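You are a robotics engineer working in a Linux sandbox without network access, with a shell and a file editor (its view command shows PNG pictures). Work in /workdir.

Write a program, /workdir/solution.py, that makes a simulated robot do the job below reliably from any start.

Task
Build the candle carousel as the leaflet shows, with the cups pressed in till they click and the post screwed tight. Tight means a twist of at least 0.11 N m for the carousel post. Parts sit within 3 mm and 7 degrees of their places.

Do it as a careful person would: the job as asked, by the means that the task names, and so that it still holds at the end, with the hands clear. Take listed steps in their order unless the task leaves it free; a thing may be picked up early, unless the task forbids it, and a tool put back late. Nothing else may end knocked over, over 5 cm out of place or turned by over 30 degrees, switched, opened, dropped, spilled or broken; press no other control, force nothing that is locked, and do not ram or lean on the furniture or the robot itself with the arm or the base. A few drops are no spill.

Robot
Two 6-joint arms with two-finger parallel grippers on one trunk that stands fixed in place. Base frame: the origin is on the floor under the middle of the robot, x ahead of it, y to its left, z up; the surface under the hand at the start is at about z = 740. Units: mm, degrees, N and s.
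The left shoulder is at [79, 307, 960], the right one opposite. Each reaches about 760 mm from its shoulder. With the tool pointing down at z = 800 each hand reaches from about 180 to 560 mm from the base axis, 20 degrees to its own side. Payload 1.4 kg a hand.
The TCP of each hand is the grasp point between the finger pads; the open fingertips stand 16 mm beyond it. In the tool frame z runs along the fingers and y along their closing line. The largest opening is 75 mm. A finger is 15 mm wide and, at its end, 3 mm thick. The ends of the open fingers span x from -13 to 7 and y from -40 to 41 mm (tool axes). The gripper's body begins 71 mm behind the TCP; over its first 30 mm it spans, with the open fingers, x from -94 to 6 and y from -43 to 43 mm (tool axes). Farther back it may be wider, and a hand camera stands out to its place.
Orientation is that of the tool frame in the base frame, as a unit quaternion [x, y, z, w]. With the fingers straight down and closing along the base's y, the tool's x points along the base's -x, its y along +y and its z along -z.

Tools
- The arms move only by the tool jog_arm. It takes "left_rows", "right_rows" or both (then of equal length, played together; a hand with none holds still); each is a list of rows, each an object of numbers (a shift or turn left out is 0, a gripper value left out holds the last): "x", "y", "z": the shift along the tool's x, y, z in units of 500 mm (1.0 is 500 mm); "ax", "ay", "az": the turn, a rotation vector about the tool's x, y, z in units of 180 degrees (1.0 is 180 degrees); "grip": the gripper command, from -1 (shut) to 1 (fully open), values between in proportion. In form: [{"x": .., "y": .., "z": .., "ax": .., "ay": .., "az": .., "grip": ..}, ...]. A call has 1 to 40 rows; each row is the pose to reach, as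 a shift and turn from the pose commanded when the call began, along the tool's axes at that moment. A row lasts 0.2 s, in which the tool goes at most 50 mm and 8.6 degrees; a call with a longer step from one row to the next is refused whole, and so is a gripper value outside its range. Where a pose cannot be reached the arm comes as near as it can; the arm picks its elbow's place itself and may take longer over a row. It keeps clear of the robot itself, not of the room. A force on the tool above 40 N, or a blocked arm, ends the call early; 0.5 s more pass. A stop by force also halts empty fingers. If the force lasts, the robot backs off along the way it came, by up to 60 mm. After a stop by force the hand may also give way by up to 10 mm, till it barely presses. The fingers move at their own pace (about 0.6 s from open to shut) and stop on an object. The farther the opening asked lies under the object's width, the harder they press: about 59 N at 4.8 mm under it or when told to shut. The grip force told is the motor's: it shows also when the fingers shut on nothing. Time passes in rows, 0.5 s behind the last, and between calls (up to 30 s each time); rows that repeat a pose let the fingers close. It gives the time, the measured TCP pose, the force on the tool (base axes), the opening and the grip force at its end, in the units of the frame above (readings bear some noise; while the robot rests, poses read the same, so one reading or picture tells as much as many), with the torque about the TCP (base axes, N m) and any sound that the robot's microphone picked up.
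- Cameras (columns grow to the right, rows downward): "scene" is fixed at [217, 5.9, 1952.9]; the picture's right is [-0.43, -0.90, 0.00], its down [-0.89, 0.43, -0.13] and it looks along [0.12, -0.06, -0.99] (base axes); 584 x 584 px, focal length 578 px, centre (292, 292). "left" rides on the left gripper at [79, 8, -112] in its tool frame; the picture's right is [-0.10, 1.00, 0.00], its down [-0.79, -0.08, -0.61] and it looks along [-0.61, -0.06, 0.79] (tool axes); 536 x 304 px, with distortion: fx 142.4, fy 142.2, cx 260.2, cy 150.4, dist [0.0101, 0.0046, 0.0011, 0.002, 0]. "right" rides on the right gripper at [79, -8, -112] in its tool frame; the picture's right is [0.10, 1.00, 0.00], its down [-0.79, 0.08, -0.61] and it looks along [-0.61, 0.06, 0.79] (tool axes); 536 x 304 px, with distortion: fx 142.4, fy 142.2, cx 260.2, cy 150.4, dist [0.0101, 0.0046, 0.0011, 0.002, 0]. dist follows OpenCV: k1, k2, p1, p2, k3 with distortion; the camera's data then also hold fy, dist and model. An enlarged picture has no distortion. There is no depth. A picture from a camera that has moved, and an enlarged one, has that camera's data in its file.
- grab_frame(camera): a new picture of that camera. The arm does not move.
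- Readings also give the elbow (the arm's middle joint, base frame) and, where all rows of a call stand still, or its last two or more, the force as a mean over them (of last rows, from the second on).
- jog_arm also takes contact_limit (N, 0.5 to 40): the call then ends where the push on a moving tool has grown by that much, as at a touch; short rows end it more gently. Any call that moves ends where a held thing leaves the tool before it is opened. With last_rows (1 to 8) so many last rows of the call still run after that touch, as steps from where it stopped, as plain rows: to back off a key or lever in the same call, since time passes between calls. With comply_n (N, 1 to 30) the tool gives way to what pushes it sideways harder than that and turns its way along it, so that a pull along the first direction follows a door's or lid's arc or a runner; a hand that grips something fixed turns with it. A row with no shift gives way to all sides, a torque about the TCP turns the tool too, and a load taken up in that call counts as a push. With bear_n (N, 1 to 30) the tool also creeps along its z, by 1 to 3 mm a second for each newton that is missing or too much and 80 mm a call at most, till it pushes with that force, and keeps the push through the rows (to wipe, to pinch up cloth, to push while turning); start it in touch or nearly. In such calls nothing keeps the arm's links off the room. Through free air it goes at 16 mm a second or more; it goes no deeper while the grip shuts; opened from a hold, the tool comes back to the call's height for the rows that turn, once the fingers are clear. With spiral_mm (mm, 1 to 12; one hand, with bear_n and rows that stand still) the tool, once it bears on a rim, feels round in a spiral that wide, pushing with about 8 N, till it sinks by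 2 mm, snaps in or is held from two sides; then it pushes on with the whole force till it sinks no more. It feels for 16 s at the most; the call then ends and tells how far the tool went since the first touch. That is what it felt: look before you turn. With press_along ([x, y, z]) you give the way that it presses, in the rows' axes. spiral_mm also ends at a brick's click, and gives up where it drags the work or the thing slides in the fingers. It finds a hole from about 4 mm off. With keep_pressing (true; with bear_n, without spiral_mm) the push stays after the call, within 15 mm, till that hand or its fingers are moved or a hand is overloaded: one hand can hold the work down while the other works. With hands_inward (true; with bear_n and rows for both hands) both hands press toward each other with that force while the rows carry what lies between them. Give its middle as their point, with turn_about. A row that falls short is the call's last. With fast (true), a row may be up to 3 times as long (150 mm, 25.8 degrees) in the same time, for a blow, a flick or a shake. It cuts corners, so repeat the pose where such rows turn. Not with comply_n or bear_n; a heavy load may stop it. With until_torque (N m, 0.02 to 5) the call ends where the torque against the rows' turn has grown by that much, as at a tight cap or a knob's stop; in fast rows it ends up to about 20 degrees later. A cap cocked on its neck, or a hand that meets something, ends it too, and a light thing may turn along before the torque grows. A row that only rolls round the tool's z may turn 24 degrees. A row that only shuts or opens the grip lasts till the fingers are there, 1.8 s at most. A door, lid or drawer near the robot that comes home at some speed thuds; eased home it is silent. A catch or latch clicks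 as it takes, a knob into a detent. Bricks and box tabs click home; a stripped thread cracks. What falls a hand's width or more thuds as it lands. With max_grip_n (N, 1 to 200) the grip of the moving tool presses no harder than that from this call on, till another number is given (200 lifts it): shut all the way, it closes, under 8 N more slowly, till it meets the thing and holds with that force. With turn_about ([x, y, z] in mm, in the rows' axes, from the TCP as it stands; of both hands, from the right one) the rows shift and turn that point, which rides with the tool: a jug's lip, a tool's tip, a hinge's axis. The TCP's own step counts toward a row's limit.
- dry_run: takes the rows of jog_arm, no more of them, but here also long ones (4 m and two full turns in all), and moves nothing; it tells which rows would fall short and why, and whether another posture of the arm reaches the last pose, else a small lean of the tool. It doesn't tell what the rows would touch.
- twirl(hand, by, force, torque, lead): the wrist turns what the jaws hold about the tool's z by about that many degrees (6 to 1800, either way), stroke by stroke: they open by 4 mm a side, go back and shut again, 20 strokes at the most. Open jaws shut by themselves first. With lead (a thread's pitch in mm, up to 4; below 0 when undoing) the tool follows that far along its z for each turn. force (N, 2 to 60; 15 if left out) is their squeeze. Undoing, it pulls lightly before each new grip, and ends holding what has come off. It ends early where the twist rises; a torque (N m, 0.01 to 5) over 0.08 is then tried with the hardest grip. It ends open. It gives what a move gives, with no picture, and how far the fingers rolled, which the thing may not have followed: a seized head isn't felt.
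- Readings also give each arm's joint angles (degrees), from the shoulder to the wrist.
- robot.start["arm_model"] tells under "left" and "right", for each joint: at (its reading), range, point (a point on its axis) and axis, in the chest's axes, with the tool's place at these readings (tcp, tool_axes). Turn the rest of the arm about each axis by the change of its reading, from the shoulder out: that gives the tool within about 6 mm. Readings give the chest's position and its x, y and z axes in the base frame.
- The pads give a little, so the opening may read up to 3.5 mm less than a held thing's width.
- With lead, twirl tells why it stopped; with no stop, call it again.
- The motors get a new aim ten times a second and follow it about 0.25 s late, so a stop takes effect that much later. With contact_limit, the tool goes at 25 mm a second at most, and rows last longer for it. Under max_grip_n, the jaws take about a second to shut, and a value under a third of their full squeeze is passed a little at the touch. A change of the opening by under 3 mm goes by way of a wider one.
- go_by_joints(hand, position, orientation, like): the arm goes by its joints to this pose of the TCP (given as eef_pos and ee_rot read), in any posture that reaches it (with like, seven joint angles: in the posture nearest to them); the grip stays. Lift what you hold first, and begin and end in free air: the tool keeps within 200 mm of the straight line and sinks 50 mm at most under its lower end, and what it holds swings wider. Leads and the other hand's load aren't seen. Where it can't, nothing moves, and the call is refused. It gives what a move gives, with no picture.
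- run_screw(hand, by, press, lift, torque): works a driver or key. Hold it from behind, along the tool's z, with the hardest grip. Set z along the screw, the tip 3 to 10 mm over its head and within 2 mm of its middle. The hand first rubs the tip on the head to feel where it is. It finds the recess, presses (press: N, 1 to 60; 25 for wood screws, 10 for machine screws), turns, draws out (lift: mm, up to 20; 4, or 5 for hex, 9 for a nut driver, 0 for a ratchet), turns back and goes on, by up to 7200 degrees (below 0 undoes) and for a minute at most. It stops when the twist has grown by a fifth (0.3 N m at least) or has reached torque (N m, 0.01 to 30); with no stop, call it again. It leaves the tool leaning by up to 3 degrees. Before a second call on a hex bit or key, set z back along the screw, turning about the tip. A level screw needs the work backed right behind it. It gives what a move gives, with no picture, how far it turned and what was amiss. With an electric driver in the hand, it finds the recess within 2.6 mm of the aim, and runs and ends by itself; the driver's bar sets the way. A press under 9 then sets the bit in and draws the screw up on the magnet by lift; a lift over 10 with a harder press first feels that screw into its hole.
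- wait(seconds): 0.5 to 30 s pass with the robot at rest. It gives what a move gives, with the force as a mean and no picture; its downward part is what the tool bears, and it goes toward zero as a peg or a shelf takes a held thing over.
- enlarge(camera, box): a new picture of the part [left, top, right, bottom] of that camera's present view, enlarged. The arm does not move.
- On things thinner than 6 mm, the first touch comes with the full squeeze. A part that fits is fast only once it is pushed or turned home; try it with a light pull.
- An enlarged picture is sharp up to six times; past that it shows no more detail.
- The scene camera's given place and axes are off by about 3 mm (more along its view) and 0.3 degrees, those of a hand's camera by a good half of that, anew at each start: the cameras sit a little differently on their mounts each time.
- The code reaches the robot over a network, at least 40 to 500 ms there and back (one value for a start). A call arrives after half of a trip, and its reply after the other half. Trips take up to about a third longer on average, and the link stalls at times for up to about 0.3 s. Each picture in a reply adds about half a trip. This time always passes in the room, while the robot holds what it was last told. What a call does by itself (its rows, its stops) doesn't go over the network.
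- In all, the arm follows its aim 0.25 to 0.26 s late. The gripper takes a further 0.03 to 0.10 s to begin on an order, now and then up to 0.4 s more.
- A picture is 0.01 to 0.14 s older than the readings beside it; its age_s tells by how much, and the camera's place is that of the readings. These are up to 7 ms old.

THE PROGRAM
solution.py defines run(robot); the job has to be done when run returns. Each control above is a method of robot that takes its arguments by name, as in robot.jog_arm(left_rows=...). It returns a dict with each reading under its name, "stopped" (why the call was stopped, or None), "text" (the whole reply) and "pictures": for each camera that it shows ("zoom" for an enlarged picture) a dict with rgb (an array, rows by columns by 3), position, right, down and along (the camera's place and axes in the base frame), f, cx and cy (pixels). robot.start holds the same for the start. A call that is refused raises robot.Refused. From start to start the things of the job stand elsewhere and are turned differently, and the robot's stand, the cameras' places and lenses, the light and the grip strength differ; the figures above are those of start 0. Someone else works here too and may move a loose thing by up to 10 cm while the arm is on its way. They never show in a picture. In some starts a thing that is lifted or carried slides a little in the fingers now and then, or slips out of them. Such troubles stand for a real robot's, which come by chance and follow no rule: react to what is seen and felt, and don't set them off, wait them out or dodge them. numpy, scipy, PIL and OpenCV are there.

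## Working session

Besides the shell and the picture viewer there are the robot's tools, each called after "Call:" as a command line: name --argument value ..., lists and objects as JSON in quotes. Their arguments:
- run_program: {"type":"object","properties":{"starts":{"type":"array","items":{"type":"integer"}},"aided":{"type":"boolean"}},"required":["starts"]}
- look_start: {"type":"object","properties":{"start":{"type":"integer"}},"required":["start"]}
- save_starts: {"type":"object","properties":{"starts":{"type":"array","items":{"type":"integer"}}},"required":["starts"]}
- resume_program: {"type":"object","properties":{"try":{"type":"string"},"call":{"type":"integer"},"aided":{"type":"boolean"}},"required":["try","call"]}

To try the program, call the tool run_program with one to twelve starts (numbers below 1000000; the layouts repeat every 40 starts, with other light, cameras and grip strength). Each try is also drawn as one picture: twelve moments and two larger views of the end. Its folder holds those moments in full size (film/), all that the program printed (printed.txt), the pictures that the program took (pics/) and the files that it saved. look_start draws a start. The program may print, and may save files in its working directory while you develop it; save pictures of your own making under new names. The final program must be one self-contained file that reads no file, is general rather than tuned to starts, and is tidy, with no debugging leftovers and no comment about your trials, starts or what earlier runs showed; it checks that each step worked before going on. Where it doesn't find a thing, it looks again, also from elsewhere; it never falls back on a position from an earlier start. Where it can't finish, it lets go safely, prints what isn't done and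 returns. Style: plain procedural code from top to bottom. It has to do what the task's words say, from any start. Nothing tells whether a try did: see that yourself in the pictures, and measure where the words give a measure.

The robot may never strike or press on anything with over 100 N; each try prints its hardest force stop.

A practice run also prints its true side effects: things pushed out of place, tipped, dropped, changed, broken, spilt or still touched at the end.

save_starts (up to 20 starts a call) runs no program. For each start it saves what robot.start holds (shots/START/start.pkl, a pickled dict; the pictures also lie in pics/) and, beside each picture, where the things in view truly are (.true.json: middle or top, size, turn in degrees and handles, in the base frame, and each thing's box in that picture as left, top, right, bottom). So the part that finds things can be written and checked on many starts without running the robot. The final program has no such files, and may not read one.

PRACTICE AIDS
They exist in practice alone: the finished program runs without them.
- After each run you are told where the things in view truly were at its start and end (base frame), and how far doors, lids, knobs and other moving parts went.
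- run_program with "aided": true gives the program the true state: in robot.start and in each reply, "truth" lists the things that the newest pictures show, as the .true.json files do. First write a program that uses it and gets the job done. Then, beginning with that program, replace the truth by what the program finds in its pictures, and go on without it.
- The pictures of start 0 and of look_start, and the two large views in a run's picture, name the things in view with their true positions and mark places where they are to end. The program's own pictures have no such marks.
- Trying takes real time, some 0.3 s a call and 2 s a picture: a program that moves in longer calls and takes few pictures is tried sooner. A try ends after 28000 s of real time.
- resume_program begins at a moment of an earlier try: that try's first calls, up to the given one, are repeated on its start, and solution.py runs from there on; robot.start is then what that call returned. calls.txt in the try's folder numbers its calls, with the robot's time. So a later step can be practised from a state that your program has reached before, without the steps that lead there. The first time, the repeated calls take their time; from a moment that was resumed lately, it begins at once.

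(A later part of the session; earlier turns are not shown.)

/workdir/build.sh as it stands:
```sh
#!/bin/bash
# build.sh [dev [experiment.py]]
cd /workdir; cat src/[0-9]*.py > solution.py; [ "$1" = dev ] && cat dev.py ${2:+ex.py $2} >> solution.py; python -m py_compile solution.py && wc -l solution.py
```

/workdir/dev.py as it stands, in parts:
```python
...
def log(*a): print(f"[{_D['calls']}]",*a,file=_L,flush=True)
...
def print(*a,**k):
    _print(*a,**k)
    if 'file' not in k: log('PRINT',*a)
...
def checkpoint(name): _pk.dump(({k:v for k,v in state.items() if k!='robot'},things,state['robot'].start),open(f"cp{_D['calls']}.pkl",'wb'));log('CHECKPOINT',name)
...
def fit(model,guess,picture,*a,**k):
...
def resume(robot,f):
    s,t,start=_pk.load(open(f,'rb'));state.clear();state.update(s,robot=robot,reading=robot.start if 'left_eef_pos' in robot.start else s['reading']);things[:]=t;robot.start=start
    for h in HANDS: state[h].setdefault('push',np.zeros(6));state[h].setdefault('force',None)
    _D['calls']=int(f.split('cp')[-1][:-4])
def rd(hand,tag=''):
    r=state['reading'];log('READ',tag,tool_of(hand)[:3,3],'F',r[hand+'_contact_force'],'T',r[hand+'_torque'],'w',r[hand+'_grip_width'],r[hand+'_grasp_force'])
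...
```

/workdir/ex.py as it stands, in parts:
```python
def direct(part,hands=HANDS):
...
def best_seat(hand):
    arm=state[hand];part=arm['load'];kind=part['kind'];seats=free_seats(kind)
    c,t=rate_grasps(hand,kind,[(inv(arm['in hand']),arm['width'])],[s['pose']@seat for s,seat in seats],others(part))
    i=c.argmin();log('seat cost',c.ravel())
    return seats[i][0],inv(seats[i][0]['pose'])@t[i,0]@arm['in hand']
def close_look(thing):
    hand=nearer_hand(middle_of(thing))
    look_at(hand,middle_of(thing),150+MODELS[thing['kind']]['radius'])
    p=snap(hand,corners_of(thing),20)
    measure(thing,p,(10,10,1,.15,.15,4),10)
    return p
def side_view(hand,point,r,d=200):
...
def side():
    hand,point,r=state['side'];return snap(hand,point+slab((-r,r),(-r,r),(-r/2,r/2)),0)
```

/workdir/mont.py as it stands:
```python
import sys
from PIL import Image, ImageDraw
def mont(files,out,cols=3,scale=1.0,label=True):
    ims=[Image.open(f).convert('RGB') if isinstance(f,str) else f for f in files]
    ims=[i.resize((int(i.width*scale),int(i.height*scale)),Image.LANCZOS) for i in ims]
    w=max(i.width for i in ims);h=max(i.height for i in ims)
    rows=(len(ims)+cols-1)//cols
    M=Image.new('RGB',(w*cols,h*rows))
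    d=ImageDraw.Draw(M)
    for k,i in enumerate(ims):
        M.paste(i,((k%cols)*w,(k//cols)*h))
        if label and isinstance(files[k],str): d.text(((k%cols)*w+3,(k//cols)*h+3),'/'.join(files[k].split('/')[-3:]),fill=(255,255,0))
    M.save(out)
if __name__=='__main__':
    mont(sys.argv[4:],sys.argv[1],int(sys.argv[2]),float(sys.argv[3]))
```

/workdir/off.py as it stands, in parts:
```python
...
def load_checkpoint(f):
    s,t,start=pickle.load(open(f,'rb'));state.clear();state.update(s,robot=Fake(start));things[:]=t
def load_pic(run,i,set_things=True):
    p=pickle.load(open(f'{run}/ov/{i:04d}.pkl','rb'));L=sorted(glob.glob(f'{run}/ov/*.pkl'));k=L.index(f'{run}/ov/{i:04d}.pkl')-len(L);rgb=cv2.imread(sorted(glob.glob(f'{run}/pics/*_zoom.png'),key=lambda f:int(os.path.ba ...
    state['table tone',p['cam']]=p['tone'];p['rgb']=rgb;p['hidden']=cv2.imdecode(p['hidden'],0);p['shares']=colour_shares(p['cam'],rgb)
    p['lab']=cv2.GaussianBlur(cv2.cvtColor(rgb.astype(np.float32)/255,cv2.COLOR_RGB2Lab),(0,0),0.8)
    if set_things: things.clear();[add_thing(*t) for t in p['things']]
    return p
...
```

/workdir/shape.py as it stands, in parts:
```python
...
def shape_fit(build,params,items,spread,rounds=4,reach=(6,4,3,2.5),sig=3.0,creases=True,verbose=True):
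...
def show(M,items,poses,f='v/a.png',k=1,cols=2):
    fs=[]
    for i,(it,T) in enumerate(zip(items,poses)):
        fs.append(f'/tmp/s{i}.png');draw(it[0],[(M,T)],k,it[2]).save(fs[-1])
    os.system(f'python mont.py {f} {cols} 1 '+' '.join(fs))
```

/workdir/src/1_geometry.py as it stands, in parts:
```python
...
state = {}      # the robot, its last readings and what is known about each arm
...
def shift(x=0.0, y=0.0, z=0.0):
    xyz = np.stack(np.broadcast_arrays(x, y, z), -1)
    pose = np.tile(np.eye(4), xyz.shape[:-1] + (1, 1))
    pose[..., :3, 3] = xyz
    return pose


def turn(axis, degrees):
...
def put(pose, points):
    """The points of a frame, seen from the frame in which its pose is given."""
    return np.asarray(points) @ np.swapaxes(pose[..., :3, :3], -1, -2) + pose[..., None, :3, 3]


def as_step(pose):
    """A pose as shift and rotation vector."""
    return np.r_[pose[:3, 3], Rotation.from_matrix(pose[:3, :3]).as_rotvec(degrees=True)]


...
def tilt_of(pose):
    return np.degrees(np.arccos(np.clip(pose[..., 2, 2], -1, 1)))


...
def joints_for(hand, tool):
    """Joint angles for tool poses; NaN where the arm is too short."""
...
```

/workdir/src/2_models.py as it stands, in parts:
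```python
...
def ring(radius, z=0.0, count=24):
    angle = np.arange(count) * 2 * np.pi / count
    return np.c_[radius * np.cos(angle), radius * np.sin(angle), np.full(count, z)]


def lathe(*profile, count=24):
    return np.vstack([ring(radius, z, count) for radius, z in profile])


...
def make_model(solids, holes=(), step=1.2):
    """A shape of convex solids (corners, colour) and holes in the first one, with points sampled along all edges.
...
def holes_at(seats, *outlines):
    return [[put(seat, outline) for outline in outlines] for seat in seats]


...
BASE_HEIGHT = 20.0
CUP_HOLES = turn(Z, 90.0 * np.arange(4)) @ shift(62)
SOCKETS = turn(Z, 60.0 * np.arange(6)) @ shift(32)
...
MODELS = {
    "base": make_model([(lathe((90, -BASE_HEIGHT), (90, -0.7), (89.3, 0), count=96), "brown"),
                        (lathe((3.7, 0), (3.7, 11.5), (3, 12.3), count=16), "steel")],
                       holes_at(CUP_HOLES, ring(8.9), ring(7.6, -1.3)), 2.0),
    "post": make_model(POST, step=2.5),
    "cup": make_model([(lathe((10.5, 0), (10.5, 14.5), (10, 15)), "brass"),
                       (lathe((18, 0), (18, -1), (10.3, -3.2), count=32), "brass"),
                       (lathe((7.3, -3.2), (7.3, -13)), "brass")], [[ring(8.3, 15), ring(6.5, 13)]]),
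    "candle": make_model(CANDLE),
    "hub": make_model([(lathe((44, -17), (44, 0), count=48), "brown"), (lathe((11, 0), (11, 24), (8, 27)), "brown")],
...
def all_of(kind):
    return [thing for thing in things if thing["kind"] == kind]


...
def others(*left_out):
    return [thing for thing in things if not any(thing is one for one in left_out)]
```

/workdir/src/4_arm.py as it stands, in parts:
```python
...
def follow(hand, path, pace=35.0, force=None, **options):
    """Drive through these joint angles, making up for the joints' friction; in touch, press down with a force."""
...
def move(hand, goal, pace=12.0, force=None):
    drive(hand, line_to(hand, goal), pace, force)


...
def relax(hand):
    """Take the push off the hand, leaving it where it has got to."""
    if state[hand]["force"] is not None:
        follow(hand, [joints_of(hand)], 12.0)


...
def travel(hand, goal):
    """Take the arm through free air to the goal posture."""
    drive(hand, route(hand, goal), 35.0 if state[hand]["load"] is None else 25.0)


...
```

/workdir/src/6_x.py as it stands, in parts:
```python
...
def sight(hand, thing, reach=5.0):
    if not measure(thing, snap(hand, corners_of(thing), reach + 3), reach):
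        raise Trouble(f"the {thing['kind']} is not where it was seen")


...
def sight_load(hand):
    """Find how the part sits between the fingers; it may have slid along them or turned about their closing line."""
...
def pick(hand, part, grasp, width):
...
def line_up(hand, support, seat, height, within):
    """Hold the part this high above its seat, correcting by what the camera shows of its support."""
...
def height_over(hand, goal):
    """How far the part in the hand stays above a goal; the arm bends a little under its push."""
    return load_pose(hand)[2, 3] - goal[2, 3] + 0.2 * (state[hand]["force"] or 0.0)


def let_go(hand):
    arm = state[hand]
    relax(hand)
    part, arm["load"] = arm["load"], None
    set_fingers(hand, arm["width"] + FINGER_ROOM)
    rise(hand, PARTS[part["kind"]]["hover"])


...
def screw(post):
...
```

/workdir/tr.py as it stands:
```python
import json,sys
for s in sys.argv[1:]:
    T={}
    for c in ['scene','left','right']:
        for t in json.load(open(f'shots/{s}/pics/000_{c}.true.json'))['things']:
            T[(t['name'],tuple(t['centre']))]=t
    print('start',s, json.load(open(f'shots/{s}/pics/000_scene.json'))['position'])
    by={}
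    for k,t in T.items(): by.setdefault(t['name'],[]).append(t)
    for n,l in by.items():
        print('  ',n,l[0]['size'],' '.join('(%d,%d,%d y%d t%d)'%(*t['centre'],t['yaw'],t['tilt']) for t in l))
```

Call:
resume_program --try "015_start8" --call 185

```text
start 8: the program ran to its end; ended at 575 s after 96 calls; force stops 0; side effects: none; picture: runs/025_start8/film.png
truly, at the start (base frame, mm): carousel base middle [448.0, -1.0, 756.0], turned -89.0 degrees; small red candle middle [488.0, 333.0, 788.0], turned -92.0 degrees; small red candle middle [486.0, 293.0, 788.0], turned -92.0 degrees; small red candle middle [484.0, 253.0, 788.0], turned -92.0 degrees; small red candle middle [482.0, 213.0, 788.0], turned -92.0 degrees; rotor hub middle [269.0, -196.0, 762.0], turned 163.0 degrees; rotor vane middle [352.0, -408.0, 750.0], turned -64.0 degrees; rotor vane middle [440.0, -196.0, 763.0], turned -160.0 degrees; rotor vane middle [563.0, -145.0, 750.0], turned -43.0 degrees; rotor vane middle [539.0, -334.0, 750.0], turned -127.0 degrees; rotor vane middle [551.0, -410.0, 750.0], turned -4.0 degrees; rotor vane middle [280.0, -77.0, 750.0], turned 67.0 degrees; candle cup middle [388.0, 279.0, 754.0], turned -83.0 degrees; candle cup middle [376.0, 140.0, 754.0], turned 111.0 degrees; candle cup middle [429.0, 482.0, 754.0], turned 28.0 degrees; candle cup middle [576.0, 258.0, 754.0], turned 88.0 degrees
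truly, at the end (base frame, mm): carousel base middle [450.0, 0.0, 756.0], turned -88.0 degrees; small red candle middle [488.0, 333.0, 788.0], turned -93.0 degrees; small red candle middle [486.0, 293.0, 788.0], turned -93.0 degrees; small red candle middle [484.0, 253.0, 788.0], turned -93.0 degrees; small red candle middle [482.0, 213.0, 788.0], turned -93.0 degrees; rotor hub middle [269.0, -196.0, 762.0], turned 163.0 degrees; rotor vane middle [352.0, -408.0, 750.0], turned -64.0 degrees; rotor vane middle [440.0, -196.0, 763.0], turned -160.0 degrees; rotor vane middle [563.0, -145.0, 750.0], turned -43.0 degrees; rotor vane middle [539.0, -334.0, 750.0], turned -127.0 degrees; rotor vane middle [551.0, -410.0, 750.0], turned -4.0 degrees; rotor vane middle [280.0, -77.0, 750.0], turned 67.0 degrees; candle cup middle [388.0, 279.0, 754.0], turned -83.0 degrees; candle cup middle [376.0, 140.0, 754.0], turned 111.0 degrees; candle cup middle [576.0, 258.0, 754.0], turned 88.0 degrees; carousel post middle [450.0, 0.0, 859.0], turned -115.0 degrees
```

```bash
cd /workdir; cut -c1-150 runs/025_start8/dev.txt | grep -v -e 'CHECKPOINT stroke' -e relaxed -e TEXT
```

```text
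[187] stroke right 25 150.0
[191] fit measure post pic 191 q 0.95 at [444.4  -5.8 763.7] [46.8 -0.4  0.4] d [-1.04 -0.63 -0.95] rot 0.6
[194] fit measure post pic 194 q 0.95 at [444.5  -6.  763.5] [47.9 -0.4  0.2] d [ 0.05 -0.21 -0.22] rot 1.1
[199] READ begin [443.08 -14.06 913.21] F [-4.6, -2.4, 11.1] T [0.16, 0.15, -0.01] w 18.9 50.6
[201] READ turned 120 [436.51  -3.63 912.72] F [-3.6, -4.8, 11.0] T [-0.03, 0.07, 0.09] w 18.6 51.1
[204] fit measure base pic 204 q 0.74 at [443.6  -6.3 759.9] [45.2 -0.1 -0.2] d [-1.86 -1.14 -0.7 ] rot 1.4
[206] fit measure post pic 206 q 0.98 at [444.4  -6.2 762.7] [46.8 -0.3  0.1] d [ 1.8   0.9  -0.09] rot 0.4
[209] READ begin [442.16 -13.67 911.94] F [1.4, 0.3, 13.7] T [-0.02, 0.06, 0.05] w 18.6 51.3
[211] READ turned 239 [435.41  -3.42 911.27] F [0.1, -2.4, 12.1] T [-0.14, 0.07, 0.05] w 18.6 51.1
[214] fit measure base pic 214 q 0.79 at [443.8  -5.9 759.9] [44.5 -0.  -0.1] d [0.24 0.39 0.02] rot 0.6
[216] fit measure post pic 216 q 0.96 at [444.5  -6.3 762.4] [46.7 -0.3  0.2] d [-0.13 -0.44 -0.28] rot 0.7
[219] READ begin [442.49 -13.78 909.84] F [0.4, -1.2, 11.6] T [0.11, 0.06, 0.06] w 18.6 51.2
[221] READ turned 358 [436.19  -3.79 909.66] F [-1.2, -1.9, 12.3] T [-0.09, 0.02, 0.09] w 18.6 51.1
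[224] fit measure base pic 224 q 0.74 at [443.5  -6.4 759.9] [46.1 -0.1 -0.1] d [-0.31 -0.46 -0.05] rot 1.6
[226] fit measure post pic 226 q 0.96 at [444.4  -6.1 762.1] [48.8 -0.3  0.1] d [ 0.2   0.62 -0.26] rot 0.6
[229] READ begin [442.34 -13.08 910.68] F [1.3, 0.6, 12.3] T [-0.16, 0.17, -0.01] w 18.6 50.8
[231] READ turned 478 [436.18  -4.23 910.4 ] F [-1.3, -0.8, 11.9] T [-0.08, -0.12, 0.06] w 18.6 51.2
[234] fit measure base pic 234 q 0.73 at [444.1  -6.6 759.8] [45.1 -0.1 -0.3] d [ 0.6  -0.27 -0.09] rot 1.0
[236] fit measure post pic 236 q 0.97 at [444.2  -5.8 761.6] [48.9 -0.3  0.1] d [-0.75  0.55 -0.39] rot 1.1
[238] READ begin [442.1  -12.05 909.95] F [2.6, 1.2, 14.1] T [-0.04, 0.27, 0.05] w 18.6 50.9
[240] READ turned 596 [436.48  -4.16 909.6 ] F [-0.9, -1.7, 11.8] T [-0.1, -0.06, 0.08] w 18.6 51.2
[243] fit measure base pic 243 q 0.71 at [443.5  -6.  759.8] [45.2 -0.1 -0.2] d [-0.59  0.63 -0.02] rot 0.3
[245] fit measure post pic 245 q 0.96 at [444.3  -6.4 760.8] [49.1 -0.3  0.2] d [ 0.61 -1.19 -0.76] rot 0.4
[248] READ begin [442.3  -13.45 907.88] F [0.5, 0.4, 13.1] T [-0.15, 0.22, 0.04] w 18.6 51.1
[250] READ turned 715 [436.18  -4.59 907.9 ] F [-2.3, -1.9, 11.7] T [-0.05, -0.29, 0.08] w 18.6 51.0
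[253] fit measure base pic 253 q 0.76 at [443.8  -6.3 760.3] [46.  -0.1 -0. ] d [ 0.28 -0.26  0.56] rot 0.8
[255] fit measure post pic 255 q 0.95 at [444.5  -6.  760.6] [51.  -0.4  0.1] d [-0.08  0.56 -0.76] rot 1.1
[257] READ begin [443.26 -13.02 911.93] F [0.9, 0.0, 13.4] T [-0.13, 0.05, -0.02] w 18.6 50.9
[259] READ turned 833 [436.29  -3.8  911.82] F [1.3, 0.9, 12.5] T [0.01, 0.18, 0.09] w 18.6 50.7
[262] fit measure base pic 262 q 0.74 at [443.5  -6.2 759.6] [46.  -0.1 -0.1] d [-0.35  0.07 -0.71] rot 0.1
[264] fit measure post pic 264 q 0.97 at [444.5  -6.  760.1] [51.3 -0.3  0.1] d [ 0.4  -0.07  0.15] rot 0.4
[267] READ begin [443.79 -12.58 911.7 ] F [1.5, 1.3, 13.9] T [-0.17, 0.2, 0.03] w 18.6 51.6
[269] READ turned 953 [437.27  -4.22 910.64] F [-1.1, -1.5, 11.9] T [-0.07, 0.15, 0.04] w 18.6 50.9
[272] fit measure base pic 272 q 0.76 at [444.3  -6.5 759.9] [44.3 -0.   0. ] d [ 0.87 -0.3   0.3 ] rot 1.7
[274] fit measure post pic 274 q 0.95 at [444.1  -6.3 759.9] [50.7 -0.3  0.1] d [-1.31  0.11 -0.5 ] rot 1.1
[276] READ begin [442.58 -11.51 907.15] F [1.2, -0.1, 13.6] T [-0.08, 0.23, 0.0] w 18.6 50.9
[278] STOP jog_arm stopped in row 7 (right hand): the torque grew by the amount asked; the commanded pose is now the measured one
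[278] READ turned 1066 [441.5   -4.64 911.25] F [5.2, 3.5, 1.8] T [0.03, 0.1, 0.0] w 18.6 51.0
[280] fit measure base pic 280 q 0.77 at [446.6  -5.9 760.5] [45.2 -0.1 -0. ] d [2.29 0.62 0.54] rot 0.9
[281] CHECKPOINT screwed
[281] END real 265 s cpu 4 s
```

```bash
cd /workdir
cat > e8.py <<'E'
def experiment(robot):
    resume(robot,'/workdir/runs/025_start8/cp281.pkl')
    base=all_of('base')[0];all_of('post')[0]['pose']=base['pose'].copy()
    cup=min(all_of('cup'),key=lambda c:norm(c['pose'][:2,3]-[376,140]))
    close_look(cup)
    hand,grasp,width=direct(cup,['left']);arm=state[hand]
    pick(hand,cup,grasp,width);rd(hand,'picked');log('in hand',as_step(grasp@arm['in hand']))
    support,seat=best_seat(hand);goal=support['pose']@seat
    travel(hand,joints_for(hand,shift(z=35)@goal@inv(arm['in hand'])))
    sight_load(hand);line_up(hand,support,seat,30,2);line_up(hand,support,seat,16,.8);goal=support['pose']@seat
    side_view('right',goal[:3,3]+[0,0,8],28,160);checkpoint('over')
    move(hand,goal@inv(arm['in hand']),3.,0.);rd(hand,'down %.1f'%height_over(hand,goal));side()
    for f in (4,8,12,16,20,25,30):
        follow(hand,[],force=f);rd(hand,'f%d h %.1f'%(f,height_over(hand,goal)));side()
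        if 'click' in state['reading']['text']: break
    relax(hand);rd(hand,'relaxed %.1f'%height_over(hand,goal));let_go(hand);side();sight(hand,base)
    cup['pose']=base['pose']@seat;sight(hand,cup);checkpoint('cup')
E
./build.sh dev e8.py
```

```text
1436 solution.py
```

Call:
resume_program --try "025_start8" --call 281

```text
start 8: the program ran to its end; ended at 584 s after 3 calls; force stops 0; side effects: none; picture: runs/026_start8/film.png
truly, at the start (base frame, mm): carousel base middle [448.0, -1.0, 756.0], turned -89.0 degrees; small red candle middle [488.0, 333.0, 788.0], turned -92.0 degrees; small red candle middle [486.0, 293.0, 788.0], turned -92.0 degrees; small red candle middle [484.0, 253.0, 788.0], turned -92.0 degrees; small red candle middle [482.0, 213.0, 788.0], turned -92.0 degrees; rotor hub middle [269.0, -196.0, 762.0], turned 163.0 degrees; rotor vane middle [352.0, -408.0, 750.0], turned -64.0 degrees; rotor vane middle [440.0, -196.0, 763.0], turned -160.0 degrees; rotor vane middle [563.0, -145.0, 750.0], turned -43.0 degrees; rotor vane middle [539.0, -334.0, 750.0], turned -127.0 degrees; rotor vane middle [551.0, -410.0, 750.0], turned -4.0 degrees; rotor vane middle [280.0, -77.0, 750.0], turned 67.0 degrees; candle cup middle [388.0, 279.0, 754.0], turned -83.0 degrees; candle cup middle [376.0, 140.0, 754.0], turned 111.0 degrees; candle cup middle [429.0, 482.0, 754.0], turned 28.0 degrees; candle cup middle [576.0, 258.0, 754.0], turned 88.0 degrees
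truly, at the end (base frame, mm): carousel base middle [450.0, 0.0, 756.0], turned -88.0 degrees; small red candle middle [488.0, 333.0, 788.0], turned -93.0 degrees; small red candle middle [486.0, 293.0, 788.0], turned -93.0 degrees; small red candle middle [484.0, 253.0, 788.0], turned -93.0 degrees; rotor hub middle [269.0, -196.0, 762.0], turned 163.0 degrees; rotor vane middle [352.0, -408.0, 750.0], turned -64.0 degrees; rotor vane middle [440.0, -196.0, 763.0], turned -160.0 degrees; rotor vane middle [563.0, -145.0, 750.0], turned -43.0 degrees; rotor vane middle [539.0, -334.0, 750.0], turned -127.0 degrees; rotor vane middle [551.0, -410.0, 750.0], turned -4.0 degrees; rotor vane middle [280.0, -77.0, 750.0], turned 67.0 degrees; candle cup middle [388.0, 279.0, 754.0], turned -83.0 degrees; candle cup middle [376.0, 140.0, 754.0], turned 111.0 degrees; candle cup middle [429.0, 482.0, 754.0], turned 28.0 degrees; candle cup middle [576.0, 258.0, 754.0], turned 88.0 degrees; carousel post middle [450.0, 0.0, 859.0], turned -115.0 degrees
Traceback (most recent call last):
  File "solution.py", line 1384, in run
    try: globals().get('experiment',_run)(robot)
         ~~~~~~~~~~~~~~~~~~~~~~~~~~~~~~~~^^^^^^^
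  File "solution.py", line 1424, in experiment
    close_look(cup)
    ~~~~~~~~~~^^^^^
  File "solution.py", line 1407, in close_look
    measure(thing,p,(10,10,1,.15,.15,4),10)
    ~~~~~~~^^^^^^^^^^^^^^^^^^^^^^^^^^^^^^^^
TypeError: measure() takes from 2 to 3 positional arguments but 4 were given
```

```bash
cd /workdir; cut -c1-170 runs/026_start8/dev.txt; ls runs/026_start8/pics | grep png | tr '\n' ' '
```

```text
[284] Traceback (most recent call last):
  File "solution.py", line 1384, in run
    try: globals().get('experiment',_run)(robot)
         ~~~~~~~~~~~~~~~~~~~~~~~~~~~~~~~~^^^^^^^
  File "solution.py", line 1424, in experiment
    close_look(cup)
    ~~~~~~~~~~^^^^^
  File "solution.py", line 1407, in close_look
    measure(thing,p,(10,10,1,.15,.15,4),10)
    ~~~~~~~^^^^^^^^^^^^^^^^^^^^^^^^^^^^^^^^
TypeError: measure() takes from 2 to 3 positional arguments but 4 were given

[284] END real 286 s cpu 1 s
333_zoom.png 
```

```bash
cd /workdir; sed -i 's/measure(thing,p,(10,10,1,.15,.15,4),10)/pose,q=recognise(thing["kind"],p,middle_of(thing),others(thing));relocate(thing,pose)/' ex.py; ./build.sh dev e8.py
```

```text
1436 solution.py
```

Call:
resume_program --try "025_start8" --call 281

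```text
start 8: the program ran to its end; ended at 639 s after 50 calls; force stops 0; side effects: none; picture: runs/027_start8/film.png
truly, at the start (base frame, mm): carousel base middle [448.0, -1.0, 756.0], turned -89.0 degrees; small red candle middle [488.0, 333.0, 788.0], turned -92.0 degrees; small red candle middle [486.0, 293.0, 788.0], turned -92.0 degrees; small red candle middle [484.0, 253.0, 788.0], turned -92.0 degrees; small red candle middle [482.0, 213.0, 788.0], turned -92.0 degrees; rotor hub middle [269.0, -196.0, 762.0], turned 163.0 degrees; rotor vane middle [352.0, -408.0, 750.0], turned -64.0 degrees; rotor vane middle [440.0, -196.0, 763.0], turned -160.0 degrees; rotor vane middle [563.0, -145.0, 750.0], turned -43.0 degrees; rotor vane middle [539.0, -334.0, 750.0], turned -127.0 degrees; rotor vane middle [551.0, -410.0, 750.0], turned -4.0 degrees; rotor vane middle [280.0, -77.0, 750.0], turned 67.0 degrees; candle cup middle [388.0, 279.0, 754.0], turned -83.0 degrees; candle cup middle [376.0, 140.0, 754.0], turned 111.0 degrees; candle cup middle [429.0, 482.0, 754.0], turned 28.0 degrees; candle cup middle [576.0, 258.0, 754.0], turned 88.0 degrees
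truly, at the end (base frame, mm): carousel base middle [450.0, 0.0, 756.0], turned -88.0 degrees; small red candle middle [488.0, 333.0, 788.0], turned -93.0 degrees; small red candle middle [486.0, 293.0, 788.0], turned -93.0 degrees; small red candle middle [484.0, 253.0, 788.0], turned -93.0 degrees; small red candle middle [482.0, 213.0, 788.0], turned -93.0 degrees; rotor hub middle [269.0, -196.0, 762.0], turned 163.0 degrees; rotor vane middle [352.0, -408.0, 750.0], turned -64.0 degrees; rotor vane middle [440.0, -196.0, 763.0], turned -160.0 degrees; rotor vane middle [563.0, -145.0, 750.0], turned -43.0 degrees; rotor vane middle [539.0, -334.0, 750.0], turned -127.0 degrees; rotor vane middle [551.0, -410.0, 750.0], turned -4.0 degrees; rotor vane middle [280.0, -77.0, 750.0], turned 67.0 degrees; candle cup middle [388.0, 279.0, 754.0], turned -83.0 degrees; candle cup middle [492.0, 45.0, 768.0], turned 141.0 degrees; candle cup middle [429.0, 482.0, 754.0], turned 28.0 degrees; candle cup middle [576.0, 258.0, 754.0], turned 88.0 degrees
```

```bash
cd /workdir; cut -c1-170 runs/027_start8/dev.txt; ls runs/027_start8/pics | grep png | tr '\n' ' '
```

```text
[284] recognise cup pic 284 [369. 133. 751.] q 0.87 (array([369.7, 136.5, 753. ]), array([ 0.,  1., -0.])) t6
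[284] left pick [14.  8.  4.  1.  0.  1.  6. 18. 36. 61. inf inf inf inf] place [ 27.  21.  17.  15.  15.  14.  30.  31.  50.  75. 105.  inf  inf  inf]
[284] plan 14.984087778409716 left 170.30489445430595
[287] fit measure cup pic 287 q 0.88 at [370.8 135.4 750.7] [-0.1  0.1  0. ] d [ 1.13 -1.08 -1.3 ] rot 0.3
[290] fit measure cup pic 290 q 0.88 at [371.5 136.7 750.7] [-0.3  0.  -0. ] d [0.65 1.22 0.02] rot 0.2
[294] fit sight_load cup pic 294 q 0.87 at [370.4 138.1 782.9] [-0.3  0.9  0.3] d [ 0.71 -0.36  1.57] rot 0.4
[294] READ picked [367.54 139.64 799.24] F [-1.1, -0.3, -1.8] T [-0.02, -0.01, 0.01] w 19.8 51.1
[294] in hand [ 0.7  -0.35  1.58  0.12  0.42  0.07]
[294] seat cost [18.74   inf 19.21   inf]
[296] fit sight_load cup pic 296 q 0.88 at [488.4  36.  805.4] [30.2  0.5 -0.6] d [-1.33 -0.01  1.09] rot 0.8
[297] fit measure base pic 297 q 0.80 at [445.5  -4.6 760.5] [47.   0.3 -0.1] d [-1.12  1.26  0.07] rot 1.8
[299] fit measure base pic 299 q 0.76 at [446.9  -3.  760.7] [47.3  0.2 -0.1] d [1.43 1.61 0.14] rot 0.4
[300] fit measure base pic 300 q 0.77 at [446.9  -2.9 760.6] [47.3  0.2 -0.2] d [-0.02  0.05 -0.03] rot 0.3
[302] fit measure base pic 302 q 0.75 at [446.6  -3.1 760.5] [47.2  0.3  0. ] d [-0.28 -0.18 -0.19] rot 0.3
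[304] fit measure base pic 304 q 0.76 at [445.4  -3.5 760.5] [46.5  0.  -0.2] d [-1.28 -0.41  0.04] rot 0.8
[306] fit measure base pic 306 q 0.73 at [444.7  -5.2 761. ] [46.1 -0.  -0.2] d [-0.71 -1.69  0.55] rot 0.5
[308] side view elev 5.999999999999992
[309] CHECKPOINT over
[310] READ down 9.0 [485.51  39.68 788.58] F [-0.8, -0.3, 2.2] T [0.06, -0.04, 0.08] w 19.8 50.7
[312] TEXT jog_arm heard: snap
[312] READ f4 h 3.5 [484.68  40.77 782.32] F [-0.2, -0.3, 4.0] T [-0.15, 0.07, 0.01] w 19.8 50.4
[314] READ f8 h 3.8 [483.87  40.23 781.86] F [1.1, 0.0, 8.4] T [-0.14, 0.07, 0.04] w 19.8 51.2
[316] READ f12 h 3.8 [483.43  40.49 780.98] F [0.9, -0.8, 12.9] T [-0.07, 0.08, 0.03] w 19.8 50.4
[318] READ f16 h 3.3 [482.44  40.06 779.76] F [-2.1, 1.2, 14.9] T [-0.28, -0.17, 0.04] w 19.8 51.6
[320] READ f20 h 3.7 [482.81  40.86 779.33] F [-0.3, -0.3, 20.1] T [-0.11, -0.04, 0.02] w 19.8 51.0
[322] READ f25 h 3.1 [481.83  41.09 777.75] F [-0.9, 0.4, 23.8] T [-0.25, -0.18, 0.04] w 19.8 51.5
[324] READ f30 h 0.3 [479.76  42.24 773.96] F [-1.9, 1.3, 28.0] T [-0.24, -0.16, 0.05] w 19.8 51.2
[326] READ relaxed 2.8 [484.45  40.22 782.44] F [-1.3, -0.1, 0.2] T [-0.21, -0.16, 0.04] w 19.8 51.5
[330] fit measure base pic 330 q 0.57 at [445.3  -4.4 761.1] [46.2 -0.1 -0.2] d [0.65 0.83 0.03] rot 0.2
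[331] fit measure cup pic 331 q 0.87 at [488.5  40.8 766.4] [31.   0.1  0. ] d [0.27 0.45 2.01] rot 0.2
[331] CHECKPOINT cup
[331] END real 62 s cpu 3 s
334_zoom.png 337_zoom.png 340_zoom.png 344_zoom.png 346_zoom.png 347_zoom.png 349_zoom.png 350_zoom.png 353_zoom.png 355_zoom.png 357_zoom.png 360_zoom.png 362_zoom.png 364_zoom.png 366_zoom.png 368_zoom.png 370_zoom.png 372_zoom.png 374_zoom.png 376_zoom.png 381_zoom.png 382_zoom.png 383_zoom.png 
```

```bash
cd /workdir/runs/027_start8; python ../../mont.py /tmp/m.png 3 1.0 pics/360_zoom.png pics/362_zoom.png pics/364_zoom.png pics/376_zoom.png pics/381_zoom.png ov/0296* ov/0304*.png ov/0306*.png ov/0330*.png 2>&1 || python ../../mont.py /tmp/m.png 3 1.0 pics/360_zoom.png pics/362_zoom.png pics/364_zoom.png pics/376_zoom.png pics/381_zoom.png ov/0296*.png ov/0304*.png ov/0306*.png ov/0330*.png
```

```text
Traceback (most recent call last):
  File "/workdir/runs/027_start8/../../mont.py", line 15, in <module>
    mont(sys.argv[4:],sys.argv[1],int(sys.argv[2]),float(sys.argv[3]))
    ~~~~^^^^^^^^^^^^^^^^^^^^^^^^^^^^^^^^^^^^^^^^^^^^^^^^^^^^^^^^^^^^^^
  File "/workdir/runs/027_start8/../../mont.py", line 4, in mont
    ims=[Image.open(f).convert('RGB') if isinstance(f,str) else f for f in files]
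         ~~~~~~~~~~^^^
PIL.UnidentifiedImageError: cannot identify image file 'ov/0296.pkl'
```

View /tmp/m.png

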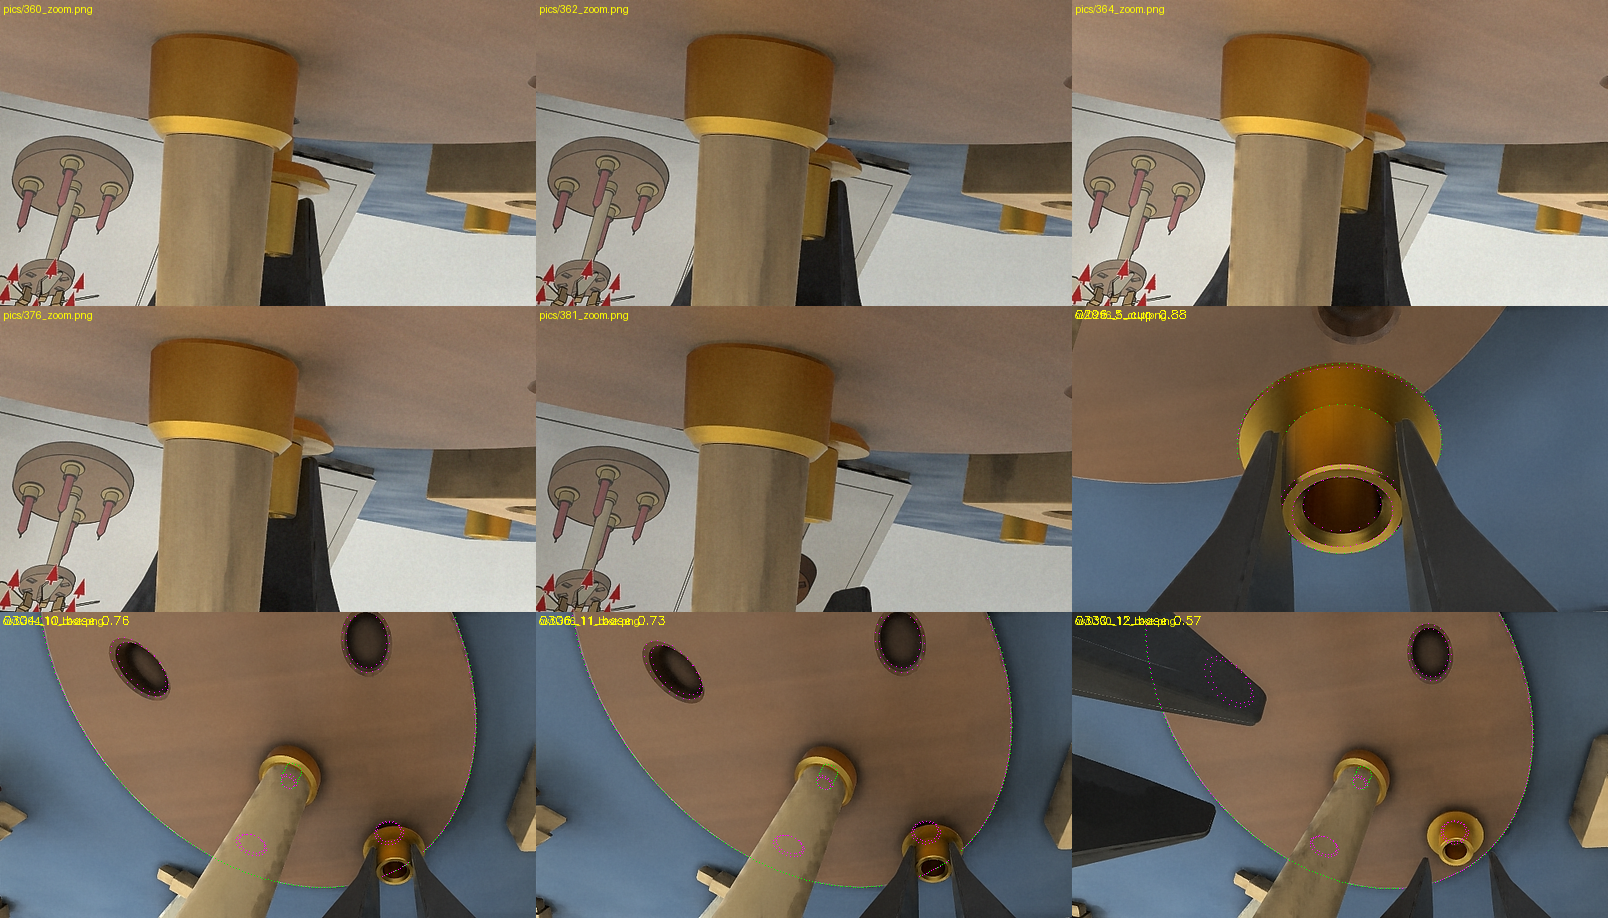

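```bash
cd /workdir; cat shape.py off.py; python tr.py 8 | grep -i -e cup -e hub -e candle
```

```text
"""dev: fit shape parameters to several pictures. items: list of (picture, pose, around)"""
from off import *
from scipy.spatial import cKDTree
def shape_fit(build,params,items,spread,rounds=4,reach=(6,4,3,2.5),sig=3.0,creases=True,verbose=True):
    names=list(params);p0=np.array([params[n] for n in names],float);p=p0.copy()
    poses=[it[1] for it in items];n=len(p)
    for rnd in range(rounds):
        M=build(**dict(zip(names,p)));meas=[]
        for (pic,_,ar),pose in zip(items,poses):
            idx,out,_=visible_edges(M,pose,pic,ar)
            pts,ac,off,cl=find_edges(M,pose,pic,idx,out,reach[min(rnd,len(reach)-1)])
            k=(cl>0.15)&(out|(M['solid'][idx]<0)|creases)
            meas.append((project(pic,(pts+ac*off[:,None])[k]),cl[k],M['point'][idx][k],M['along'][idx][k],M['solid'][idx][k]))
        # derivative of the shape along each edge's normal, by nearest parallel edge sample
        def moved_pts(M2,pt,al,so):
            t=cKDTree(np.c_[M2['point'],M2['solid']*50,abs(M2['along'])*6]);_,j=t.query(np.c_[pt,so*50,abs(al)*6])
            d=M2['point'][j]-pt;a=M2['along'][j];return d-a*np.sum(d*a,1)[:,None]
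        D=[]
        for i in range(n):
            q=p.copy();q[i]+=0.05;M2=build(**dict(zip(names,q)))
            D.append([moved_pts(M2,m[2],m[3],m[4])/0.05 for m in meas])
        def res(v,raw=False):
            r=[];pr=[(p+v[:n]-p0)/sig]
            for k,((pic,g,_),m) in enumerate(zip(items,meas)):
                T=poses[k]@from_step(v[n+6*k:n+6*k+6]);pt=m[2]+sum(D[i][k]*v[i] for i in range(n))
                a=project(pic,put(T,pt));b=project(pic,put(T,pt+m[3]*.1))-a;b/=norm(b,axis=1,keepdims=True)+1e-12
                e=(m[0]-a)[:,0]*b[:,1]-(m[0]-a)[:,1]*b[:,0];r.append(e if raw else e*np.sqrt(m[1])/0.5)
                pr.append(np.r_[(T-g)[:3,3],as_step(T@inv(g))[3:]]/spread*3)
            return r if raw else np.concatenate(r+pr)
        s=least_squares(res,np.zeros(n+6*len(items)),loss='cauchy',f_scale=1.5,max_nfev=15);v=s.x
        rr=res(v,True);p=p+v[:n];poses=[poses[k]@from_step(v[n+6*k:n+6*k+6]) for k in range(len(items))]
    sd=np.sqrt(np.diag(np.linalg.pinv(s.jac.T@s.jac)))[:n]*3
    print(' '.join(f'{a}={b:.2f}({c:.2f})' for a,b,c in zip(names,p,sd)))
    if verbose:
        for it,T,r in zip(items,poses,rr): print('   ',it[0]['id'],'n',len(r),'med px %.2f'%np.median(abs(r)),T[:3,3],euler(T))
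    return build(**dict(zip(names,p))),poses
def recal(p):
    """redo a picture's camera pose with the current calibration"""
    h=p['cam'];tool=tool_at(h,p['joints']+state[h]['offsets']);ch=tool@inv(p['tool'])
    p['tool']=tool;p['eye']=ch@p['eye'];p['fingers']=[np.c_[e[:,:3]@ch[:3,:3].T,e[:,3]-(e[:,:3]@ch[:3,:3].T)@ch[:3,3]] for e in p['fingers']];return p
def show(M,items,poses,f='v/a.png',k=1,cols=2):
    fs=[]
    for i,(it,T) in enumerate(zip(items,poses)):
        fs.append(f'/tmp/s{i}.png');draw(it[0],[(M,T)],k,it[2]).save(fs[-1])
    os.system(f'python mont.py {f} {cols} 1 '+' '.join(fs))
"""offline harness: loads the sources without run()"""
import glob,pickle,json,time,os,sys
for _f in sorted(glob.glob('/workdir/src/[0-9]*.py')): exec(compile(open(_f).read(),_f,'exec'))
np.set_printoptions(precision=2,suppress=True,linewidth=170)
class Fake:
    def __init__(s,start): s.start=start
def set_joints(hand,q):
    q=q-state[hand]['offsets'];state['reading']=dict(state['reading']);state['reading'][hand+'_joint angles']=np.insert(q,2,0);state['reading'][hand+'_eef_pos']=tool_at(hand,q)[:3,3]
def fake_start(n):
    set_up(Fake(pickle.load(open(f'/workdir/shots/{n}/start.pkl','rb'))))
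    for h in HANDS: set_joints(h,joints_for(h, shift(300, 390 * SIDE[h], 1060) @ pointing(20 * SIDE[h], 20)))
def load_checkpoint(f):
    s,t,start=pickle.load(open(f,'rb'));state.clear();state.update(s,robot=Fake(start));things[:]=t
def load_pic(run,i,set_things=True):
    p=pickle.load(open(f'{run}/ov/{i:04d}.pkl','rb'));L=sorted(glob.glob(f'{run}/ov/*.pkl'));k=L.index(f'{run}/ov/{i:04d}.pkl')-len(L);rgb=cv2.imread(sorted(glob.glob(f'{run}/pics/*_zoom.png'),key=lambda f:int(os.path.basename(f).split('_')[0]))[k])[...,::-1].copy()
    state['table tone',p['cam']]=p['tone'];p['rgb']=rgb;p['hidden']=cv2.imdecode(p['hidden'],0);p['shares']=colour_shares(p['cam'],rgb)
    p['lab']=cv2.GaussianBlur(cv2.cvtColor(rgb.astype(np.float32)/255,cv2.COLOR_RGB2Lab),(0,0),0.8)
    if set_things: things.clear();[add_thing(*t) for t in p['things']]
    return p
from PIL import Image
from mont import mont
def draw(picture,items,k=1,around=()):
    im=cv2.resize(picture['rgb'],None,fx=k,fy=k,interpolation=cv2.INTER_CUBIC)
    for model,pose in items:
        index,outline,_=visible_edges(model,pose,picture,around)
        for (u,v),o in zip(project(picture,put(pose,model['point'][index]))*k,outline): im[int(v),int(u)]=(0,255,0) if o else (255,0,255)
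    return Image.fromarray(im)
def euler(T): return Rotation.from_matrix(T[:3,:3]).as_euler('ZYX',degrees=True)
   small red candle [13.0, 13.0, 81.0] (488,333,788 y-92 t0) (486,293,788 y-92 t0) (484,253,788 y-92 t0) (482,213,788 y-92 t0)
   rotor hub [88.0, 88.0, 44.0] (269,-196,762 y163 t0)
   candle cup [36.0, 36.0, 28.0] (388,279,754 y-83 t0) (376,140,754 y111 t0) (429,482,754 y28 t0) (576,258,754 y88 t0)
```

```bash
cd /workdir; cat > /tmp/s1.py <<'E'
import sys;sys.path.insert(0,'/workdir')
from shape import *
load_checkpoint('runs/027_start8/cp331.pkl')
def base(R=90,ro=10.3,ri=8.3,ch=2,rc=62):
    return make_model([(lathe((90, -BASE_HEIGHT), (90, -0.7), (89.3, 0), count=96), "brown")],holes_at(turn(Z,90.*np.arange(4))@shift(rc), ring(ro), ring(ri, -ch)), 1.0)
items=[]
for run,ids in (('runs/027_start8',(297,299,302,304)),('runs/025_start8',(204,224,262))):
  for i in ids:
    p=load_pic(run,i);b=all_of('base')[0];T,q=fit(base(),b['pose'],p,(4,4,1,.3,.3,2),4,others(b));items.append((p,T,others(b)))
M,P=shape_fit(base,dict(ro=10.3,ri=8.3,ch=2,rc=62),items,np.array([5,5,3,2,2,3]),reach=(3,2.5,2,2))
show(M,items[:2]+items[-2:],P[:2]+P[-2:],'/tmp/m.png',1)
def cup(R=17.9,rb=10.4,H=15.9,ro=8.2,ri=6.6,ch=1.6,t=1):
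    return make_model([(lathe((rb, 0), (rb, H-.5), (rb-.5, H),count=48), "brass"),(lathe((R, 0), (R, -t), (10.3, -6), count=48), "brass"),(lathe((7.8, -6), (7.8, -12)), "brass")], [[ring(ro, H), ring(ri, H-ch)]],.6)
items=[]
for i in (284,287,290,294,296,331):
    p=load_pic('runs/027_start8',i);c=min(all_of('cup'),key=lambda c:norm(c['pose'][:2,3]-([370,136] if i<295 else [488,40])))
    T,q=fit(cup(),c['pose'],p,(4,4,2,.3,.3,2),4,[]);items.append((p,T,[]));print(q)
M,P=shape_fit(cup,dict(rb=10.4,H=15.9,ro=8.2,ri=6.6,ch=1.6,t=1),items,np.array([5,5,3,1,1,1]),reach=(4,3,2,2))
show(M,items[:2]+items[-2:],P[:2]+P[-2:],'/tmp/m2.png',1)
os.system('python mont.py /tmp/m.png 2 .9 /tmp/m.png /tmp/m2.png')
E
python /tmp/s1.py
```

```text
ro=9.45(0.03) ri=8.28(0.03) ch=1.33(0.10) rc=62.21(0.04)
    297 n 830 med px 0.22 [445.53  -4.63 760.79] [46.36  0.32  0.07]
    299 n 747 med px 0.25 [447.    -2.94 760.86] [46.59  0.28  0.07]
    302 n 698 med px 0.25 [446.61  -3.04 760.63] [46.59  0.28  0.13]
    304 n 688 med px 0.25 [446.1   -3.39 760.58] [46.57  0.36  0.11]
    204 n 967 med px 0.20 [444.08  -6.38 760.34] [45.24  0.24  0.32]
    224 n 984 med px 0.23 [443.87  -6.45 760.31] [45.35  0.2   0.35]
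    262 n 992 med px 0.20 [443.86  -6.23 760.02] [45.28  0.25  0.33]
0.8649816603158711
0.8475595155250364
0.8662291602449035
0.9365561886456242
0.9499840483548297
0.8897331169038458
rb=10.41(0.02) H=15.94(0.06) ro=8.23(0.02) ri=6.77(0.04) ch=1.87(0.06) t=0.79(0.06)
    284 n 494 med px 0.11 [369.66 136.49 752.59] [ 0.23  0.53 -0.26]
    287 n 645 med px 0.25 [370.57 135.57 750.31] [ 0.15 -0.2  -0.36]
    290 n 647 med px 0.18 [371.15 136.83 750.31] [-0.08 -0.15 -0.36]
    294 n 484 med px 0.19 [370.11 138.33 782.43] [-0.27  0.61  0.06]
    296 n 497 med px 0.24 [489.3  36.  803.9] [30.12 -0.55 -0.76]
    331 n 644 med px 0.19 [487.96  40.81 766.35] [31.11 -0.01 -0.36]
```

View /tmp/m.png

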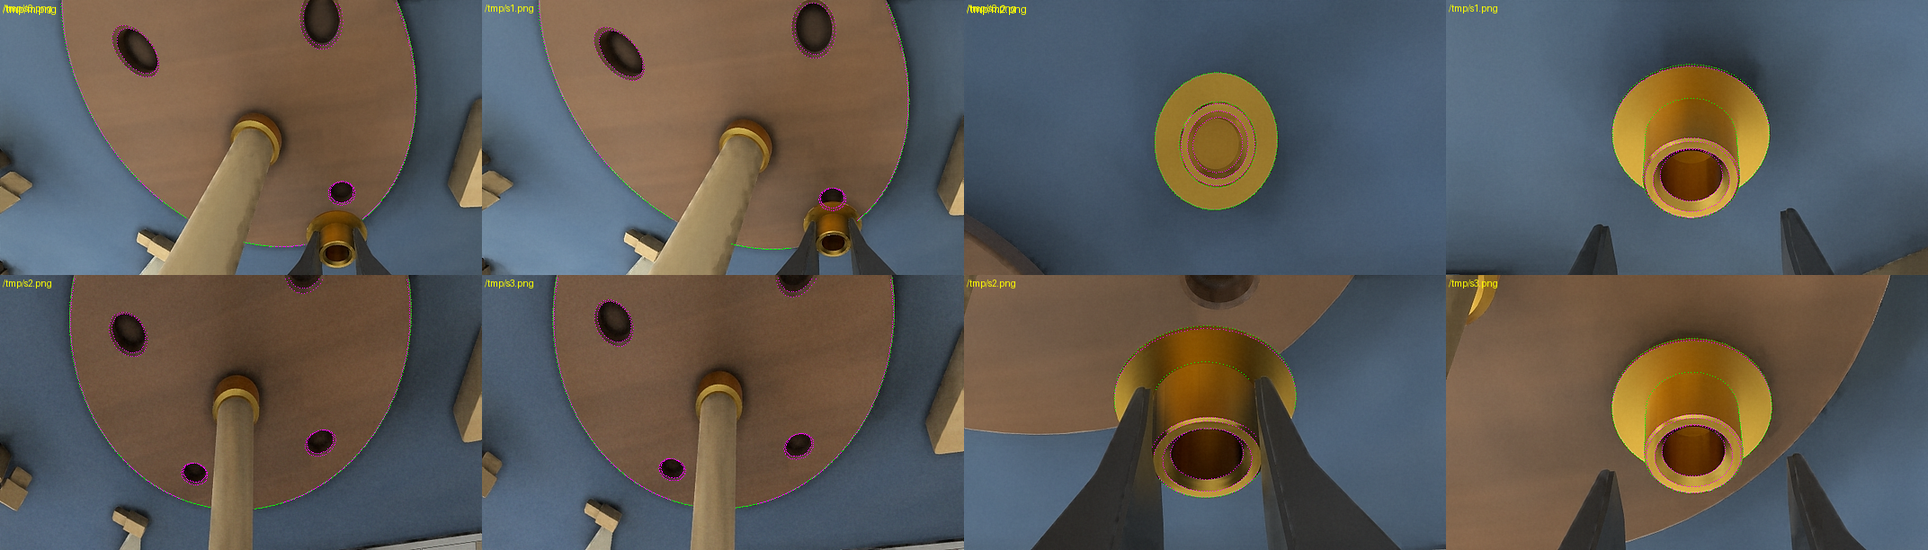

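```bash
cd /workdir; python - <<'E'
s=open('src/2_models.py').read()
s=s.replace("holes_at(CUP_HOLES, ring(8.9), ring(7.6, -1.3))","holes_at(CUP_HOLES, ring(9.45), ring(8.28, -1.3))").replace("@ shift(62)","@ shift(62.2)")
old=s[s.index('    "cup": make_model'):s.index('    "candle": make_model')]
s=s.replace(old,'''    "cup": make_model([(lathe((10.41, 0), (10.41, 15.45), (9.9, 15.95), count=36), "brass"),
                       (lathe((17.9, 0), (17.9, -0.8), (10.3, -6), count=48), "brass"),
                       (lathe((7.9, -6), (7.9, -11), (7, -12)), "brass")], [[ring(8.23, 15.95), ring(6.77, 14.1)]]),
''')
open('src/2_models.py','w').write(s)
E
for i in 0 1 2 3 4 5 6 7 8 9 10 11 12 13 14 15 16 17 18 19; do python tr.py $i | grep vane | grep -o '([^)]*)' | grep -v 't76)' | tr '\n' ' ' | sed "s/^/$i: /"; done; echo; cat > /tmp/st.py <<'E'
import sys;sys.path.insert(0,'/workdir')
from off import *
def stable(kind,dens):
    M=MODELS[kind];m=0;c=0
    for (pts,_),d in zip(M['solids'],dens):
        h=ConvexHull(pts);o=pts.mean(0)
        for s in h.simplices:
            v=abs(np.linalg.det(pts[s]-o))/6*d;m+=v;c=c+v*(pts[s].sum(0)+o)/4
    c=c/m;h=ConvexHull(M['corners']);out=[]
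    for e in np.unique(h.equations.round(4),axis=0):
        n=e[:3];P=M['corners'][abs(M['corners']@n+e[3])<.02]
        roll=np.degrees(np.arctan2(-n[1],-n[2]));pitch=np.degrees(np.arcsin(n[0]));R=turn(Y,pitch)@turn(X,roll)
        Q=put(R,P);cc=put(R,[c])[0]
        try: mg=-(ConvexHull(Q[:,:2]).equations@np.r_[cc[:2],1]).max()
        except: continue
        if mg>0: out.append((-Q[0,2],pitch,roll,tilt_of(R),mg,cc[2]-Q[0,2],np.degrees(np.arctan2(mg,cc[2]-Q[0,2])),put(R,[M['middle']])[0,2]-Q[0,2]))
    print(kind,'com',c,'\n height pitch roll tilt margin comz tipangle');print(np.array(out))
stable('vane',(1,1,1));stable('vane',(1,1,2))
E
python /tmp/st.py
```

```text
0: (504,-337,770 y0 t3) 2: (572,-328,770 y6 t3) 4: (404,-541,770 y-3 t3) 5: (552,-375,770 y0 t3) 6: (453,-325,770 y0 t3) 8: (440,-196,763 y-160 t35) 12: (508,-306,753 y101 t15) 14: (613,-212,751 y119 t144) 16: (379,-466,770 y-4 t3) 
vane com [21.14 -0.    8.19] 
 height pitch roll tilt margin comz tipangle
[[  8.   -90.     0.    90.     5.35  29.14  10.4   40.  ]
 [  7.    -8.35  90.    90.     2.49  10.07  13.87  11.65]
 [  6.22  -4.2  -76.87  76.9    3.07   9.62  17.71   9.75]
 [ 18.4    6.59 143.72 143.2    0.07   9.42   0.4   10.51]
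 [ 18.55   6.71 145.   144.44   0.14   9.42   0.88  10.53]]
vane com [28.77 -0.    9.09] 
 height pitch roll tilt margin comz tipangle
[[  8.   -90.     0.    90.     5.35  36.77   8.28  40.  ]
 [  6.22  -4.2  -76.87  76.9    1.22  10.38   6.72   9.75]
 [  7.11   0.   -68.47  68.47   0.49  10.44   2.66   9.04]
 [ 18.55   6.71 145.   144.44   1.35   7.8    9.81  10.53]
 [ 10.34  10.36 -50.14  50.92   0.09  10.9    0.48   7.9 ]]
```

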